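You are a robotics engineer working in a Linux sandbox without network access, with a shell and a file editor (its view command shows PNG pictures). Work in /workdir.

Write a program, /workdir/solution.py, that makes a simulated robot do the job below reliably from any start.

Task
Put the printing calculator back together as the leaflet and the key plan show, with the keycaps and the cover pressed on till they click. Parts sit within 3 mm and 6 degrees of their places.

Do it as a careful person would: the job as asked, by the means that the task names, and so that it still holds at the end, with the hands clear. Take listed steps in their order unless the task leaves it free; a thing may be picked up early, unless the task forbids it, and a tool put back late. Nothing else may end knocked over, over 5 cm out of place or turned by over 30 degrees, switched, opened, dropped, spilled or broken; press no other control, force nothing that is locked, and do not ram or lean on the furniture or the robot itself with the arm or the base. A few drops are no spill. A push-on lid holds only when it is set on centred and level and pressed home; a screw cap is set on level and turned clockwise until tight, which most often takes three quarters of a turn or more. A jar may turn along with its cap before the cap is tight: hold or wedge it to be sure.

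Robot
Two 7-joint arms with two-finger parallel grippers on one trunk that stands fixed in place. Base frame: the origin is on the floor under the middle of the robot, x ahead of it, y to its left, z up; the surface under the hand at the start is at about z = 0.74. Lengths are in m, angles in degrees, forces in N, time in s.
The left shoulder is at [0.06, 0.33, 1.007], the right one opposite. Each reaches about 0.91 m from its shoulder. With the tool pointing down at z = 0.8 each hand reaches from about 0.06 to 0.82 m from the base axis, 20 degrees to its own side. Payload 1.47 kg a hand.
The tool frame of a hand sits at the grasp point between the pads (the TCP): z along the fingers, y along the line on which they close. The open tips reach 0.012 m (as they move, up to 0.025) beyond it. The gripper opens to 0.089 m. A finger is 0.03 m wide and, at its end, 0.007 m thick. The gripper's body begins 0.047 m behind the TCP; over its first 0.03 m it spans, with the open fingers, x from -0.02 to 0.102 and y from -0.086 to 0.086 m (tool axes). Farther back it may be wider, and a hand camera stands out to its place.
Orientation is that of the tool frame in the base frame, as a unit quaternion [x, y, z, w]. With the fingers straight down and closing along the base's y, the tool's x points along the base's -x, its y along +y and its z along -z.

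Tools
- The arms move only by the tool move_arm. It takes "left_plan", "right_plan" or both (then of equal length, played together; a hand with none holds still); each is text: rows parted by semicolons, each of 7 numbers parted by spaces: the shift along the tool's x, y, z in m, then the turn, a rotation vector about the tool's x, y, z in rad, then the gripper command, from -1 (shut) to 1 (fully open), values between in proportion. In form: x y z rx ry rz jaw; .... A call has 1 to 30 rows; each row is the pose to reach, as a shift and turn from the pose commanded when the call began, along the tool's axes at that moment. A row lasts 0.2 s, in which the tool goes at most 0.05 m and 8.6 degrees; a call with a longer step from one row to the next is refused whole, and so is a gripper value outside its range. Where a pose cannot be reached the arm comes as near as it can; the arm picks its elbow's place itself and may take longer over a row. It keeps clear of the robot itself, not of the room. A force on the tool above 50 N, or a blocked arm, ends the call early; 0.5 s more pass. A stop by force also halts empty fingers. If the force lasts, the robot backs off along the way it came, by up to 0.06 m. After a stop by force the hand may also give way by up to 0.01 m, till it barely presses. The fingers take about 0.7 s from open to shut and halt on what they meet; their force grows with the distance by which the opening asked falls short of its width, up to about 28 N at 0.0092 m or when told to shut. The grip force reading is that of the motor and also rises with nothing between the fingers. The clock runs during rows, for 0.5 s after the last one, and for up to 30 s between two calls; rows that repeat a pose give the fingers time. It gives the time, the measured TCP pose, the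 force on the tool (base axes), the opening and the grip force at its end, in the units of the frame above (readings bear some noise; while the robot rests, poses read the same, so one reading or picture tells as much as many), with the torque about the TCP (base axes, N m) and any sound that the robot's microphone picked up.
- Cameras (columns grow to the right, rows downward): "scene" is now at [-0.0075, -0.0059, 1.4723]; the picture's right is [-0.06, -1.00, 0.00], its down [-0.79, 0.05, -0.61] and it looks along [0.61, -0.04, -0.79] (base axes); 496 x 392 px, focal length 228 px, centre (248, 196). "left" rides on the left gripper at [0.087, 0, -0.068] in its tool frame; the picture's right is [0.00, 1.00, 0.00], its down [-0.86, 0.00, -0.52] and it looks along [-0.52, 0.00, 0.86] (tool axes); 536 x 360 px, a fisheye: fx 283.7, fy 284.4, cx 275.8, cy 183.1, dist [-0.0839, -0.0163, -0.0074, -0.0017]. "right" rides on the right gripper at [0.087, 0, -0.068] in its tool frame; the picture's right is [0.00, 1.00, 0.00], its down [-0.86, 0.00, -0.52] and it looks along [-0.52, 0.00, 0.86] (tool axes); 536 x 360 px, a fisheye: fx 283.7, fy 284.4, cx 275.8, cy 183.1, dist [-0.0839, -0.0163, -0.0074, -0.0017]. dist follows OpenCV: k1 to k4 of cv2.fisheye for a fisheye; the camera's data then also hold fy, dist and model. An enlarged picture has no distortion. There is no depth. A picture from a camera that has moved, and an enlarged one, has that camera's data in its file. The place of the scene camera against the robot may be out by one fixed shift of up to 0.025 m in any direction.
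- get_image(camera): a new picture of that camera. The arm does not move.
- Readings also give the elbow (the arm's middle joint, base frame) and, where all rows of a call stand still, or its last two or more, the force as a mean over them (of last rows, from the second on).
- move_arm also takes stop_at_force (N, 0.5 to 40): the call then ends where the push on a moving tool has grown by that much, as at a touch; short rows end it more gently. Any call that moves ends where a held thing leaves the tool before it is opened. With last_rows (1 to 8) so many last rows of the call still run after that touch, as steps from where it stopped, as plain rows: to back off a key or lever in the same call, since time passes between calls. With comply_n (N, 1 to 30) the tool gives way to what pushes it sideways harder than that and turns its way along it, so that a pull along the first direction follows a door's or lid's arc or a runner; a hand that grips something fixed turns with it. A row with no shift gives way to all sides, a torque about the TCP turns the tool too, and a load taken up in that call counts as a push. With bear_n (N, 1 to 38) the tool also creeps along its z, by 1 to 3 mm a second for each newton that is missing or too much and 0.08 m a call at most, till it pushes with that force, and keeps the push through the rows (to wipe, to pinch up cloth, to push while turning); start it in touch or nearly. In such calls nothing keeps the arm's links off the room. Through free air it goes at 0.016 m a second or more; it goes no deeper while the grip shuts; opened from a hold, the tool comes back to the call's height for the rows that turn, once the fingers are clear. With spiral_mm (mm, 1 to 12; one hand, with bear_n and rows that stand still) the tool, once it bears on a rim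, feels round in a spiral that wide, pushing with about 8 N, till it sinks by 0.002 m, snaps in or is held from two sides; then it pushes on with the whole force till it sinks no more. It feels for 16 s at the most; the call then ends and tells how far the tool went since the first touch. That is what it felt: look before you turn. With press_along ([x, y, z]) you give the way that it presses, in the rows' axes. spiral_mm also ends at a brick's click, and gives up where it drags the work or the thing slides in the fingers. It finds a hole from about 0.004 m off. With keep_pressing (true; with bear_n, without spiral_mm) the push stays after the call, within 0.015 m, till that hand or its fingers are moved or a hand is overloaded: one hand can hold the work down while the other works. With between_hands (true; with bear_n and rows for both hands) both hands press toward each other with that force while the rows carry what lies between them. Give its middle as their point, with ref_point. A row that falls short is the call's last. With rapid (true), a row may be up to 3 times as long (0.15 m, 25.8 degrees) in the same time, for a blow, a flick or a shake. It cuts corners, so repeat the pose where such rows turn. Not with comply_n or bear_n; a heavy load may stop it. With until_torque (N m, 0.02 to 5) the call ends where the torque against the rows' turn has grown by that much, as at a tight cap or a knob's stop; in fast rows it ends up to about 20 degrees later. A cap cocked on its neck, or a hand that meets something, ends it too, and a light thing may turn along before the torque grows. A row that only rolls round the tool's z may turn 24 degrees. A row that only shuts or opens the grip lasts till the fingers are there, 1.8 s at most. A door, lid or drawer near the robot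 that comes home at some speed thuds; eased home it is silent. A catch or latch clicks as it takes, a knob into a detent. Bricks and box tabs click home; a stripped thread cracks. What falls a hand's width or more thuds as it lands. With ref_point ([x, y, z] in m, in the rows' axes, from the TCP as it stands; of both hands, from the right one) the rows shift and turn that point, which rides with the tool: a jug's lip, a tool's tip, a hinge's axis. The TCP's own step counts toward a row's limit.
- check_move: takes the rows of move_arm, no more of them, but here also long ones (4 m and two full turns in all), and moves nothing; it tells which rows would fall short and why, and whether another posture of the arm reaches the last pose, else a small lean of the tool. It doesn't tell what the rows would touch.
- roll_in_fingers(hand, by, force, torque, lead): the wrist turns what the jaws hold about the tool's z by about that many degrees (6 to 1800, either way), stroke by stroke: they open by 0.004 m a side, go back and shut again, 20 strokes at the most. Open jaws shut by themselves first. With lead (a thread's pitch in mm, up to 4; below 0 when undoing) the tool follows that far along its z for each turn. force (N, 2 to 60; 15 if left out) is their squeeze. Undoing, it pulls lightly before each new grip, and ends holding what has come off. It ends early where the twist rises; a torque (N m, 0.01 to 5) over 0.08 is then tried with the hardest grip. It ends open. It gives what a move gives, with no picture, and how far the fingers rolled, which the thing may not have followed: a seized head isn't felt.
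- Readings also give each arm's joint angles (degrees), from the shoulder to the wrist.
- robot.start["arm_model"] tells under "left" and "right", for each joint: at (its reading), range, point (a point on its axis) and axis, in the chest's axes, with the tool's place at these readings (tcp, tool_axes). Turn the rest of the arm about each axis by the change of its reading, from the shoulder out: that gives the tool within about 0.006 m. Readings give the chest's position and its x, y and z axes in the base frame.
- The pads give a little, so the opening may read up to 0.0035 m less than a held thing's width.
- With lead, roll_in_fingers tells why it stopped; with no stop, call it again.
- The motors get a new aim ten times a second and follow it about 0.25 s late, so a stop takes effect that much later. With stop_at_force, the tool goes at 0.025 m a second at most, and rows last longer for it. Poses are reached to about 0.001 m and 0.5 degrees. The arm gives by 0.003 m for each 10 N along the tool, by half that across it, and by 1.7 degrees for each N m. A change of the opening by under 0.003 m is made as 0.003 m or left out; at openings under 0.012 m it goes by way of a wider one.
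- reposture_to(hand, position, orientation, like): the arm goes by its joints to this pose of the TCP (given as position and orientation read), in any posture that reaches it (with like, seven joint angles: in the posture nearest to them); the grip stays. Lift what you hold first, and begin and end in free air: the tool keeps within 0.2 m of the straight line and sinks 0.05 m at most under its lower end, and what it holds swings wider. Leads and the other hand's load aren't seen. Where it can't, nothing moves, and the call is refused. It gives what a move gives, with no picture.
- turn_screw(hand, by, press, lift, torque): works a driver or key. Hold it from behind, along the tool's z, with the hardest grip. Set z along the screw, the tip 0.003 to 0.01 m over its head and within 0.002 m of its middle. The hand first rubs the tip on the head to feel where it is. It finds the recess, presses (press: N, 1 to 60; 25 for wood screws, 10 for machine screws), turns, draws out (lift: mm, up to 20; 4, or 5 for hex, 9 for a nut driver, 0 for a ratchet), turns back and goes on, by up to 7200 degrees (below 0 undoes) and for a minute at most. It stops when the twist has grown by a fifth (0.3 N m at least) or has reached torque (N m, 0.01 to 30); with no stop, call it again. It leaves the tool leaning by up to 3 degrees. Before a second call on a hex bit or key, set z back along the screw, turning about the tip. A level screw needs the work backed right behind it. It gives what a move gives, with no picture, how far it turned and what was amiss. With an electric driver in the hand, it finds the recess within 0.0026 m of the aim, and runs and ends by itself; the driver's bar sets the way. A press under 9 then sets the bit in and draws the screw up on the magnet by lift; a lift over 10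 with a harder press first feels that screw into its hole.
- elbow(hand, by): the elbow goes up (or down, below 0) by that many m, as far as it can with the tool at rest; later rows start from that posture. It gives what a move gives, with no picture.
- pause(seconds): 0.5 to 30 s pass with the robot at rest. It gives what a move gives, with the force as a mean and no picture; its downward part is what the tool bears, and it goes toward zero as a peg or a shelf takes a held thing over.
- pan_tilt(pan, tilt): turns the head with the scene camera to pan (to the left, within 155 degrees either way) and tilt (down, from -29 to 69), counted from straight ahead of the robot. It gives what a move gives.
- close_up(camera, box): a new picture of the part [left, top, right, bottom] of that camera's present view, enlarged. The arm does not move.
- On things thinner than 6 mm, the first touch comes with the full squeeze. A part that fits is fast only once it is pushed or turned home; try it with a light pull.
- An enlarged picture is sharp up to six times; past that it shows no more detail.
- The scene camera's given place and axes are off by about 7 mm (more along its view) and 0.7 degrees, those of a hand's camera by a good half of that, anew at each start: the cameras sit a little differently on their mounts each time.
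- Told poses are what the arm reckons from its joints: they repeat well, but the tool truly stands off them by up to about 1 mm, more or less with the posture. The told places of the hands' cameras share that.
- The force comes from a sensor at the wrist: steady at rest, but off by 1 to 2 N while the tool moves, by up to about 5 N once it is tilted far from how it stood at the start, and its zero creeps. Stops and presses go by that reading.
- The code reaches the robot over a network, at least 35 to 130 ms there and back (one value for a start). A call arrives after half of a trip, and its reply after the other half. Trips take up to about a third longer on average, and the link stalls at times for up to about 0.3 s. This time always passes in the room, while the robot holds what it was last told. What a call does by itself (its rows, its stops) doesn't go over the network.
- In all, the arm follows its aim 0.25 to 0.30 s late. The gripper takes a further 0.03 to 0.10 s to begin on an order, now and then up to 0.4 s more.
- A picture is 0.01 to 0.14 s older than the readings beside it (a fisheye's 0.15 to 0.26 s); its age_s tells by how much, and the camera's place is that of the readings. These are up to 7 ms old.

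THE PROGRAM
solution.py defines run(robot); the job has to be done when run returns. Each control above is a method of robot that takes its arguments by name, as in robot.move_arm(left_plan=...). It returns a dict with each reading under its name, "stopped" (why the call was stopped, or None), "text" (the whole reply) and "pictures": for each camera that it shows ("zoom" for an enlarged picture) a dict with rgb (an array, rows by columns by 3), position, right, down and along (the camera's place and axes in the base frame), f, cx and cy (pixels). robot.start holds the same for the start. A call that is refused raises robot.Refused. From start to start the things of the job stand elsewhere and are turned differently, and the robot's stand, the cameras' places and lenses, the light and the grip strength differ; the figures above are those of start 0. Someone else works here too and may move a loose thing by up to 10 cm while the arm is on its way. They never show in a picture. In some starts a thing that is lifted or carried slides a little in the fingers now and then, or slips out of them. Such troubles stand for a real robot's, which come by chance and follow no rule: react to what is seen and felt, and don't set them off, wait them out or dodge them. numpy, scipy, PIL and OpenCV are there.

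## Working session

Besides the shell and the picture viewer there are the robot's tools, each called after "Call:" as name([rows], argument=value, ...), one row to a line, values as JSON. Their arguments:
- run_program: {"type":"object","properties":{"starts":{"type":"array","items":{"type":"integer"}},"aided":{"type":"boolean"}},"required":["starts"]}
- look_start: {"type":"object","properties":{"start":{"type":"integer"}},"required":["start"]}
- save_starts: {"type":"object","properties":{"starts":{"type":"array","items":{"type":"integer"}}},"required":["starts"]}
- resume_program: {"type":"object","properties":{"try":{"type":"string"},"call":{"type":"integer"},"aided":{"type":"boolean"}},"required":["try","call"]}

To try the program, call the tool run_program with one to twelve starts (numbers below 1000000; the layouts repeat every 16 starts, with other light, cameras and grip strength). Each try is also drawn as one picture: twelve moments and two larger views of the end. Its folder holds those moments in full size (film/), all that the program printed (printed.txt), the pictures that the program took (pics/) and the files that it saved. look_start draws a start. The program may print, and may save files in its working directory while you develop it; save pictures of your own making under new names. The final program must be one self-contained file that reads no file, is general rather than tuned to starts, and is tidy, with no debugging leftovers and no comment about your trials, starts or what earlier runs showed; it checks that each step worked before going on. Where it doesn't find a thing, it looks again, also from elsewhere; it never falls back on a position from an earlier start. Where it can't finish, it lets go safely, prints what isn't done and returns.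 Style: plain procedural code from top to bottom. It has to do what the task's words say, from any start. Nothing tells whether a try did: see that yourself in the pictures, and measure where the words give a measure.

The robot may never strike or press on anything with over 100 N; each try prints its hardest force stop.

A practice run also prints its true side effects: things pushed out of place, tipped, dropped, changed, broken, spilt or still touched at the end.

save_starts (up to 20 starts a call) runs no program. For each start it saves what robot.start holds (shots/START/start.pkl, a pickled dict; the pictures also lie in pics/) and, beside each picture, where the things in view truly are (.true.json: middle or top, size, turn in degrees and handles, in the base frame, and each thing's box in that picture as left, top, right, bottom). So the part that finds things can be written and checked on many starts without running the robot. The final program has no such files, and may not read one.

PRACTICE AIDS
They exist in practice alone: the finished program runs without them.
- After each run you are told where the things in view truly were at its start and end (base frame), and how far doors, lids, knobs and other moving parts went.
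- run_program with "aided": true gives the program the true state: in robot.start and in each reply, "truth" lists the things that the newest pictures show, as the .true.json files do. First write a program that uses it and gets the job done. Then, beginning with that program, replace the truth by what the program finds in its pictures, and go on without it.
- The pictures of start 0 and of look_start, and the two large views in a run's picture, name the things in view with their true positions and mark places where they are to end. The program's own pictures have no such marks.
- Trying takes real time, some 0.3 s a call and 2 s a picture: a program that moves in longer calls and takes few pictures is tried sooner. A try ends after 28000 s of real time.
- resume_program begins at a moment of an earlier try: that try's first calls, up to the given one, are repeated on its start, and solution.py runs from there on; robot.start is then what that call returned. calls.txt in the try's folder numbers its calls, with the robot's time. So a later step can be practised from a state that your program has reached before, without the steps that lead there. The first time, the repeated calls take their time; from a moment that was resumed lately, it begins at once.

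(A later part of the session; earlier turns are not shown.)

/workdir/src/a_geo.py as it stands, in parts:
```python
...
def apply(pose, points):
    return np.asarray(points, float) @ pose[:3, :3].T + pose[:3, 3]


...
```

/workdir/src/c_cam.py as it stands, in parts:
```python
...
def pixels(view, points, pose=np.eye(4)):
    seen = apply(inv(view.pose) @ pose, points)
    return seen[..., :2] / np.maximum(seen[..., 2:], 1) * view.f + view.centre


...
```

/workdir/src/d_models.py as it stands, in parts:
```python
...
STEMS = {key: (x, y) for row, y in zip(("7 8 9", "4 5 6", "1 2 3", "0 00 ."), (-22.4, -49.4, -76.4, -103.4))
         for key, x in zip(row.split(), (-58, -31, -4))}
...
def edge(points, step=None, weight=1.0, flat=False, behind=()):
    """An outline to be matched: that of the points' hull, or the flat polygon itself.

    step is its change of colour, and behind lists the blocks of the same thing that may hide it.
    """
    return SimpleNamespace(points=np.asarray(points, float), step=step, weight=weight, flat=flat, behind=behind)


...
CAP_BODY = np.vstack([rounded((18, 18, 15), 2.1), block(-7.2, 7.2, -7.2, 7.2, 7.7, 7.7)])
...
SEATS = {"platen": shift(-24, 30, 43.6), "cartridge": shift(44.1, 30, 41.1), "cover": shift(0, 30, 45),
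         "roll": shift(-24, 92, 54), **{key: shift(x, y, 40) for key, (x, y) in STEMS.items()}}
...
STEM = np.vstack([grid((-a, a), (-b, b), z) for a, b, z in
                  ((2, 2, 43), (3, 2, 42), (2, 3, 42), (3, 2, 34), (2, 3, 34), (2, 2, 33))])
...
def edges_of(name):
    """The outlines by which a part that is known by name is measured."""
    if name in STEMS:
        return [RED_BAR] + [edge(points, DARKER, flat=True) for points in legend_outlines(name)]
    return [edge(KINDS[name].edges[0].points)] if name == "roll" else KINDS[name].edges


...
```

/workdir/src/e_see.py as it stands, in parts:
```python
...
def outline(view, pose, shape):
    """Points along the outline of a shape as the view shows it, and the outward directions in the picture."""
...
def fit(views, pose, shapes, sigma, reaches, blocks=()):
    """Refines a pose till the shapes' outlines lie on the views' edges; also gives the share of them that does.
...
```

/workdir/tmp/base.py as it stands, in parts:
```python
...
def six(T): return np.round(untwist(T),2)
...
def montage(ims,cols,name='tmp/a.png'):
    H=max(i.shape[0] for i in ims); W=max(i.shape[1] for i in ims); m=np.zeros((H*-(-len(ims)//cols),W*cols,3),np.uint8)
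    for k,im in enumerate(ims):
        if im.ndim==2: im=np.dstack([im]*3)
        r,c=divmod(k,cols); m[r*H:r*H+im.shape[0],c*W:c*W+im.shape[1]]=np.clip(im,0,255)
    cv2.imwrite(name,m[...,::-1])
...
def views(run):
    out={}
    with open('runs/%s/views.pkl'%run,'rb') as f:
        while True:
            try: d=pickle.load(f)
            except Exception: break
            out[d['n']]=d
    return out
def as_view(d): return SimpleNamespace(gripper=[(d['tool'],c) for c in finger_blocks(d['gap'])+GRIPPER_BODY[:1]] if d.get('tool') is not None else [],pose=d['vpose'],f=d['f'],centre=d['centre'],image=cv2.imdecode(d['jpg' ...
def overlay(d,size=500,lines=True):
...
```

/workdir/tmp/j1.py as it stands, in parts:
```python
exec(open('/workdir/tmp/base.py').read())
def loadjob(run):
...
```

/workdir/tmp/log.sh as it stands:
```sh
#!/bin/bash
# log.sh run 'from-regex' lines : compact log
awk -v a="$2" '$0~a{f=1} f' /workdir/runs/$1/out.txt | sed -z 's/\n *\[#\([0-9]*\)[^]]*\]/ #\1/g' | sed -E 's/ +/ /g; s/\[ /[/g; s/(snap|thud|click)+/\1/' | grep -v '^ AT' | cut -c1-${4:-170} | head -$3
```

View /workdir/tmp/a.png

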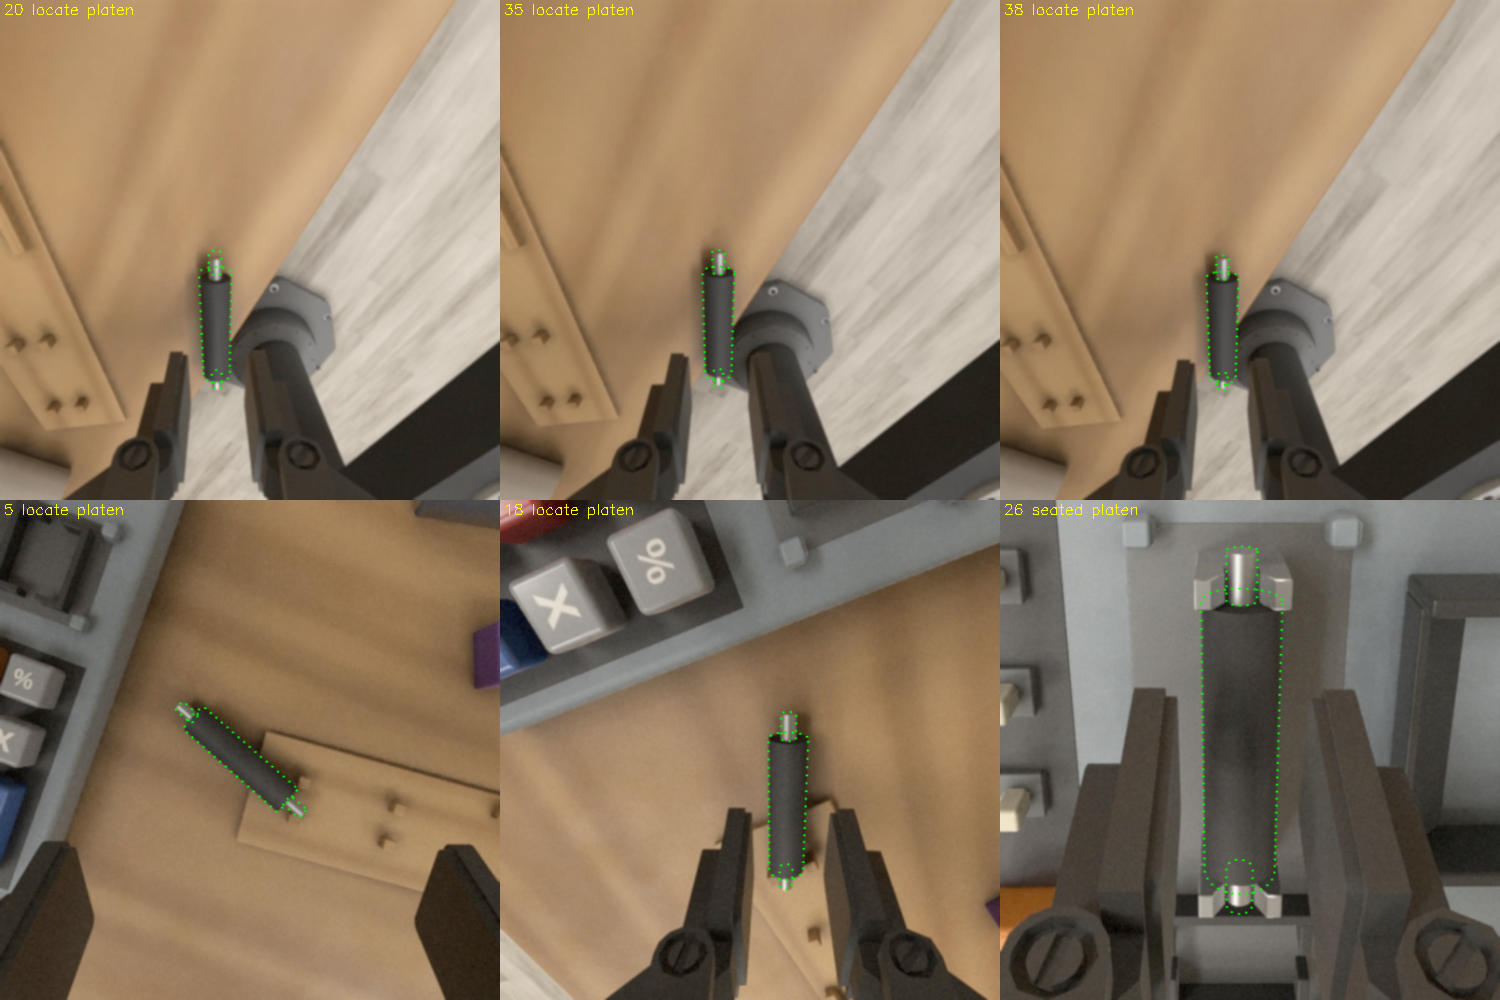

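```bash
cd /workdir; for d in runs/016_* runs/019_* runs/02[01]_*; do awk -v d=${d:5} '/^=====/{k=$2" "$3} /trial/{n[k]++} END{for(k in n) if(n[k]>3) printf "%s %s:%d | ",d,k,n[k]}' $d/out.txt; done; echo; cat runs/016_*/out.txt runs/02[01]_*/out.txt | grep -A2 -E 'located \S+ 1 share 0\.(3|4|5|6[0-4])' | grep -E 'located|read' | grep -v platen | sed -E 's/ +/ /g' | cut -c1-130 | head -30
```

```text
016_start29 cartridge 0:4 | 016_start30 cartridge 0:4 | 016_start33 1 0:4 | 016_start33 cartridge 0:4 | 016_start35 cartridge 0:4 | 016_start36 cartridge 0:7 | 019_start47 cover 0:16 | 019_start48 7 0:14 | 019_start48 platen 0:16 | 019_start49 platen 0:4 | 019_start50 . 2:16 | 019_start50 . 3:16 | 019_start50 cartridge 0:4 | 019_start50 . 4:16 | 019_start50 4 2:15 | 019_start50 . 0:16 | 019_start50 . 1:16 | 019_start51 cartridge 1:9 | 019_start52 1 0:4 | 019_start53 cartridge 0:5 | 020_start57 1 0:6 | 020_start57 4 0:14 | 020_start65 1 0:15 | 021_start56 7 0:4 | 021_start59 cartridge 0:4 | 021_start59 platen 0:9 | 021_start60 1 0:4 | 021_start61 4 0:4 | 021_start61 7 0:4 | 021_start64 platen 0:7 | 
 located cap 1 share 0.43 [ 437.38 -430.46 747.5 -0. -0. 77.17] off [-12.12 -5.46 -0. ] up [-0. -0. 1.]
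 read . 0.08 facing [1.]
 located cap 1 share 0.30 [ 447.34 -434.25 749. 63.28 -72.92 63.28] off [-2.16 -9.25 1.5 ] up [ 1. 0. -0.]
 read . 0.22 facing [0.02]
 located 2 1 share 0.60 [461.63 139.1 749.14 45.27 -97.71 -97.72] off [ 1.63 -0.9 0.14] up [-0. 1. 0.]
 read socket 0.84 facing [-0.87]
 located cap 1 share 0.48 [ 493.76 -464.47 747.5 -0. -0. 65.94] off [17.26 4.03 0. ] up [-0. -0. 1.]
 read . 0.18 facing [1.]
 located cap 1 share 0.47 [ 813.01 -334.93 747.5 -0. -0. 11.91] off [ 6.51 -8.93 0. ] up [ 0. -0. 1.]
 read . 0.22 facing [1.]
 located cap 1 share 0.41 [ 811.3 -334.6 747.51 -0. 0. 12.17] off [ 4.8 -8.6 0.01] up [-0. -0. 1.]
 read . 0.02 facing [0.78]
 located cap 1 share 0.35 [ 815.44 -333.53 747.5 -0. -0. 12.08] off [ 8.94 -7.53 0. ] up [ 0. -0. 1.]
 read . 0.03 facing [0.96]
 located cover 1 share 0.38 [ 714.15 -394.79 754.43 0.01 0. 67.74] off [-3.85 0.21 0.13] up [0. 0. 1.]
 located cap 1 share 0.45 [ 436.67 -432.08 749. 56.79 -76.4 56.79] off [-12.83 -7.08 1.5 ] up [ 1. 0. -0.]
 read . 0.06 facing [0.02]
```

```bash
cd /workdir; f() { tmp/log.sh $1 "$2" $3 150 | grep -E 'plan|held|trial|seated|calc share|press' | sed -E 's/ t [0-9.]+ err.*F/ F/; s/gap.*//' ; }; f 020_start57 '^===== 4 0' 42; echo; f 020_start65 '^===== 1 0' 44; echo;  f 021_start59 '^===== platen 0' 36 | grep -v stop
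```

```text
 plan 4 left cost 1.9 [-0. -8. 22.58 -127.28 127.28 0. ] [300. 9.] [394. -133.] [429.37 34.43 787.65]
 held 4 share 1.00 (0.0, 0.0) change [0.19 0.48 -1.03 -0.19 0.3 0.4 ] #72
 calc share 0.84 change [-0.5 -0.85 -0.11 -0.25 -0.13 -0.02] #73
 held 4 share 1.00 (0.0, 0.0) change [0.15 -0.01 -0.2 0.04 0.1 0.05] #74
 calc share 0.81 change [0.17 -0.1 0. 0.01 -0. -0. ] #75
 trial [0. 0.] short 3.1 l F [-0.4, -0.2, 0.3] 
 trial [0.9 0. ] short 3.6 l F [-0.1, 0.2, 0.6] 
 trial [-0.45 0.78] short 3.8 l F [-0.1, -0.3, 0.2] 
 trial [-0.45 -0.78] short 2.8 l F [-0.4, -0.5, 0.4] 
 held 4 share 1.00 (0.0, 0.0) change [-0.06 -0.14 0.01 -0.01 0.08 0.01] #76
 calc share 0.82 change [-0.07 0.26 0.14 0.02 -0.01 -0.01] #77
 trial [0. 0.] short 3.5 l F [0.1, -0.3, 0.1] 
 trial [-0.9 -0. ] short 3.3 l F [-0.3, -0.2, 0.4] 
 trial [0.45 -0.78] short 2.4 l F [-0.3, -0.2, 0.3] 
 trial [0.45 0.78] short 4.4 l F [0.1, 0.1, 0.6] 
 held 4 share 1.00 (0.0, 0.0) change [0.09 0.13 0.29 0.01 0.02 -0.02] #78
 calc share 0.83 change [0.01 -0.1 -0.19 -0.04 0.01 0.01] #79
 trial [1.7 0. ] short 3.7 l F [-0.1, 0.1, 0.5] 
 trial [1.2 1.2] short 4.1 l F [0.1, -0.3, 0.4] 
 trial [0. 1.7] short 4.2 l F [0.1, 0.0, 0.7] 
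 trial [-1.2 1.2] short 4.3 l F [0.0, 0.1, 0.9] 
 held 4 share 1.00 (0.0, 0.0) change [0.05 0.23 0.03 -0.04 -0.03 -0.02] #80
 calc share 0.80 change [-0.12 0.03 0.06 -0. -0. 0.01] #81
 trial [-1.7 0. ] short 3.4 l F [-0.1, -0.4, 0.1] 
 trial [-1.2 -1.2] short 2.1 l F [0.1, -1.0, -0.1] 
 calc share 0.83 change [-0. -0.15 -0.31 -0.09 -0.02 -0.02] #82
 press 20 at 0.9 l F [0.2, 0.1, 0.3] 
 calc share 0.82 change [0.33 -0.12 0.23 -0.08 -0.07 -0.01] #83
 seated 4 share 1.00 [0.01 0.07 0.55 -0.01 0.09 -0.01] #84
 plan 5 left cost 2.7 [0. 0. 26.08 127.28 127.28 -0. ] [383. -18.] [419. 48.] [432.23 7.99 787.72]

 plan 1 left cost 2.2 [-0. -8. 22.58 -127.28 127.28 0. ] [524. -32.] [521. -142.] [520.62 -57.19 787.08]
 held 1 share 1.00 (0.0, 0.0) change [0.13 0.09 -0.5 0.04 0.41 0.27] #113
 calc share 0.84 change [-0.12 -0.16 0.36 -0.11 -0.15 -0. ] #114
 held 1 share 1.00 (0.0, 0.0) change [0.42 0.39 -0.22 0.06 0.05 0.05] #115
 calc share 0.84 change [-0.18 -0.31 -0.01 -0.03 -0.07 -0.03] #116
 trial [0. 0.] short 3.6 l F [0.4, 0.1, 0.5] 
 trial [0.9 0. ] short 3.2 l F [0.6, 0.1, 0.4] 
 trial [-0.45 0.78] short 4.2 l F [0.5, 0.1, 1.0] 
 trial [-0.45 -0.78] short 2.9 l F [0.4, -0.1, 0.6] 
 held 1 share 1.00 (0.0, 0.0) change [0.1 -0.28 -0.12 0.01 0.09 0.01] #117
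 calc share 0.82 change [0.33 0.1 -0.11 0.02 -0.02 -0. ] #118
 trial [0. 0.] short 3.4 l F [0.3, -0.3, 0.3] 
 trial [-0.9 -0. ] short 4.2 l F [0.6, 0.0, 0.9] 
 trial [0.45 -0.78] short 3.2 l F [0.5, 0.1, 0.5] 
 trial [0.45 0.78] short 4.3 l F [0.8, 0.0, 0.7] 
 held 1 share 1.00 (0.0, 0.0) change [0.16 0.06 -0.01 0.01 0.08 0.06] #119
 calc share 0.82 change [0. -0.06 0.08 -0.02 -0.03 -0.02] #120
 trial [1.7 0. ] short 4.3 l F [0.6, 0.4, 1.0] 
 trial [1.2 1.2] short 4.4 l F [0.6, 0.2, 0.9] 
 trial [0. 1.7] short 4.4 l F [0.3, 0.3, 0.9] 
 trial [-1.2 1.2] short 4.6 l F [0.4, 0.3, 1.0] 
 held 1 share 1.00 (0.0, 0.0) change [0.04 -0.18 -0.06 -0.05 0.05 -0. ] #121
 calc share 0.81 change [0.02 -0.06 -0.11 -0. 0.01 0.01] #122
 trial [-1.7 0. ] short 4.5 l F [0.4, 0.2, 1.0] 
 trial [-1.2 -1.2] short 3.4 l F [0.4, -0.6, 0.4] 
 trial [-0. -1.7] short -0.1 l F [0.6, 0.0, 0.5] 
 calc share 0.81 change [0.04 0.15 -0.11 -0.06 -0.03 -0.03] #123
 press 20 at 0.4 l F [0.3, 0.3, 0.6] 
 calc share 0.85 change [-0.04 -0.11 0.04 -0.07 -0.07 0.01] #124
 seated 1 share 1.00 [0.02 0.06 0.5 0. -0. 0. ] #125
 plan 2 left cost 3.5 [0. 0. 26.08 127.28 127.28 -0. ] [487. -95.] [544. 40.] [519.36 -83.83 787.33]

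 plan platen right cost 0.9 [-0. 0. 20.04 0. 180. 0. ] [271. -56.] [568. 62.] [625.47 -25.94 783.6 ]
 held platen share 0.64 (0.0, 0.0) change [-2.92 -1.07 0.8 0. 1.57 -0.16] #21
 calc share 0.76 change [0.02 -0.38 0.81 0.01 -0.12 0.02] #22
 held platen share 0.69 (-3.0, 3.0) change [-2.12 0.03 2.95 -0.02 -2.55 -0.36] #23
 calc share 0.73 change [-0.04 -0.02 -0.34 -0.01 -0.03 0.01] #24
 trial [0. 0.] short 8.2 r F [-0.5, -0.2, -0.1] 
 trial [0.9 0. ] short 9.1 r F [0.0, 0.1, 0.4] 
 trial [-0.45 0.78] short 9.3 r F [-0.5, 0.3, 0.3] 
 trial [-0.45 -0.78] short 8.2 r F [0.2, 0.2, 0.6] 
 held platen share 0.77 (0.0, 0.0) change [-0.02 -0.02 -0.13 -0. 0.41 0.2 ] #25
 calc share 0.73 change [0.33 0.19 -0.13 -0. 0.03 0. ] #26
 trial [0. 0.] short 8.6 r F [0.3, 0.2, 0.4] 
 trial [-0.9 -0. ] short 9.6 r F [-0.5, 0.0, 0.2] 
 trial [0.45 -0.78] short 8.5 r F [0.8, 0.5, 0.4] 
 trial [0.45 0.78] short 8.8 r F [-0.6, 0.1, -0.1] 
 held platen share 0.76 (0.0, 0.0) change [0.22 0.13 -0.57 0. 0.29 0.09] #27
 calc share 0.74 change [-0.08 -0.09 0.25 -0. -0.03 -0.01] #28
 trial [1.7 0. ] short 0.9 r F [-0.1, 0.3, 0.2] 
 calc share 0.74 change [-0.32 -0.3 -0.33 -0.01 -0.01 0. ] #29
 seated platen share 0.69 [0.1 -0.27 -0.37 0. -0.41 -0.02] #30
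```

```bash
cd /workdir; cat > tmp/h6.py <<'EOF'
exec(open('/workdir/tmp/base.py').read())
import re
ims=[]
for run,n in (('020_start57',78),('020_start65',119)):
    V=views(run); d,c=V[n],V[n+1]; v=as_view(d); name=d['tag'].split()[1]
    print(run,'cap in calc',six(inv(c['pose']@SEATS[name])@d['pose']),'held',six(inv(d['extra'])@d['pose']))
    p,s=fit([v],d['pose'],edges_of(name)+[edge(CAP_BODY)],(3,3,3,5,5,5),(1.5,.8,.5,.3)); print('  with body',six(inv(c['pose']@SEATS[name])@p),s)
    im=np.clip(255*(v.image/255)**0.7,0,255).astype(np.uint8).copy(); k=1.3; im=cv2.resize(im,None,fx=k,fy=k,interpolation=cv2.INTER_CUBIC)
    for shapes,pose in ((edges_of(name)+[edge(CAP_BODY)],d['pose']),([edge(STEM+(x,y,0)) for x,y in STEMS.values()]+[edge(apply(SEATS[o],CAP_BODY)) for o in '789'],c['pose'])):
      for s in shapes:
        q,_=outline(v,pose,s)
        for a in pixels(v,q,pose)[::2]*k: cv2.circle(im,tuple((np.clip(a,-999,9999)*16-8).astype(int)),12,(0,255,0),-1,16,4)
    ims+=[im,overlay(c,700)]
montage(ims,2)
EOF
python tmp/h6.py
```

```text
020_start57 cap in calc [ 0.93  1.37 14.49  0.01 -0.31 -0.09] held [  -7.78    0.46   22.32  127.2  -126.48   -0.39]
  with body [ 0.88  2.3  13.72  0.17 -0.15  0.09] 0.9652996845425867
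020_start65 cap in calc [ 0.94  1.52 14.79  0.32 -0.05 -0.09] held [  -7.7     0.26   21.52  127.45 -126.88   -1.01]
  with body [ 0.9   2.62 13.88  0.9   0.2  -0.  ] 0.9935483870967742
```

View /workdir/tmp/a.png

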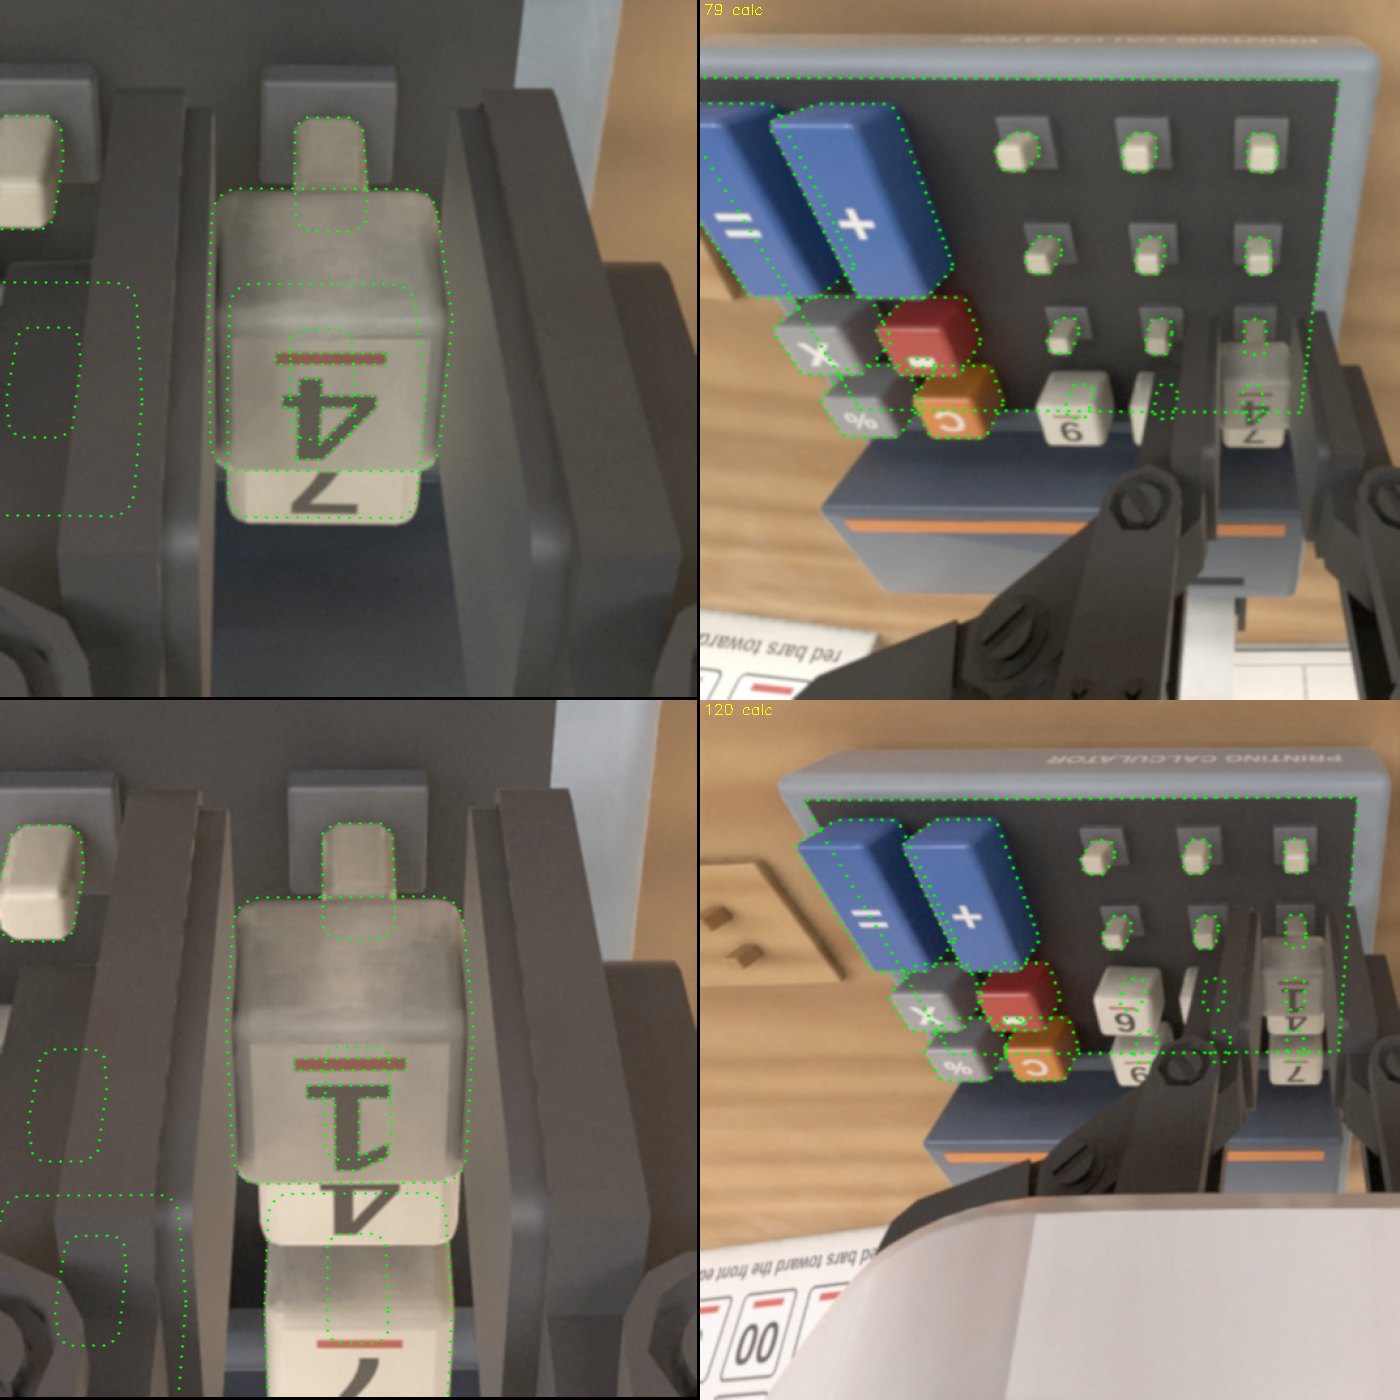

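```bash
cd /workdir && ls && wc -l src/*.py
```

```text
build.sh
dev
old
pics
runs
shots
solution.py
src
start0
tmp
   75 src/a_geo.py
   97 src/b_arm.py
   77 src/c_cam.py
  192 src/d_models.py
  244 src/e_see.py
  119 src/f_room.py
  161 src/g_plan.py
   69 src/h_survey.py
  285 src/i_look.py
  212 src/j_hands.py
  195 src/k_run.py
 1726 total
```

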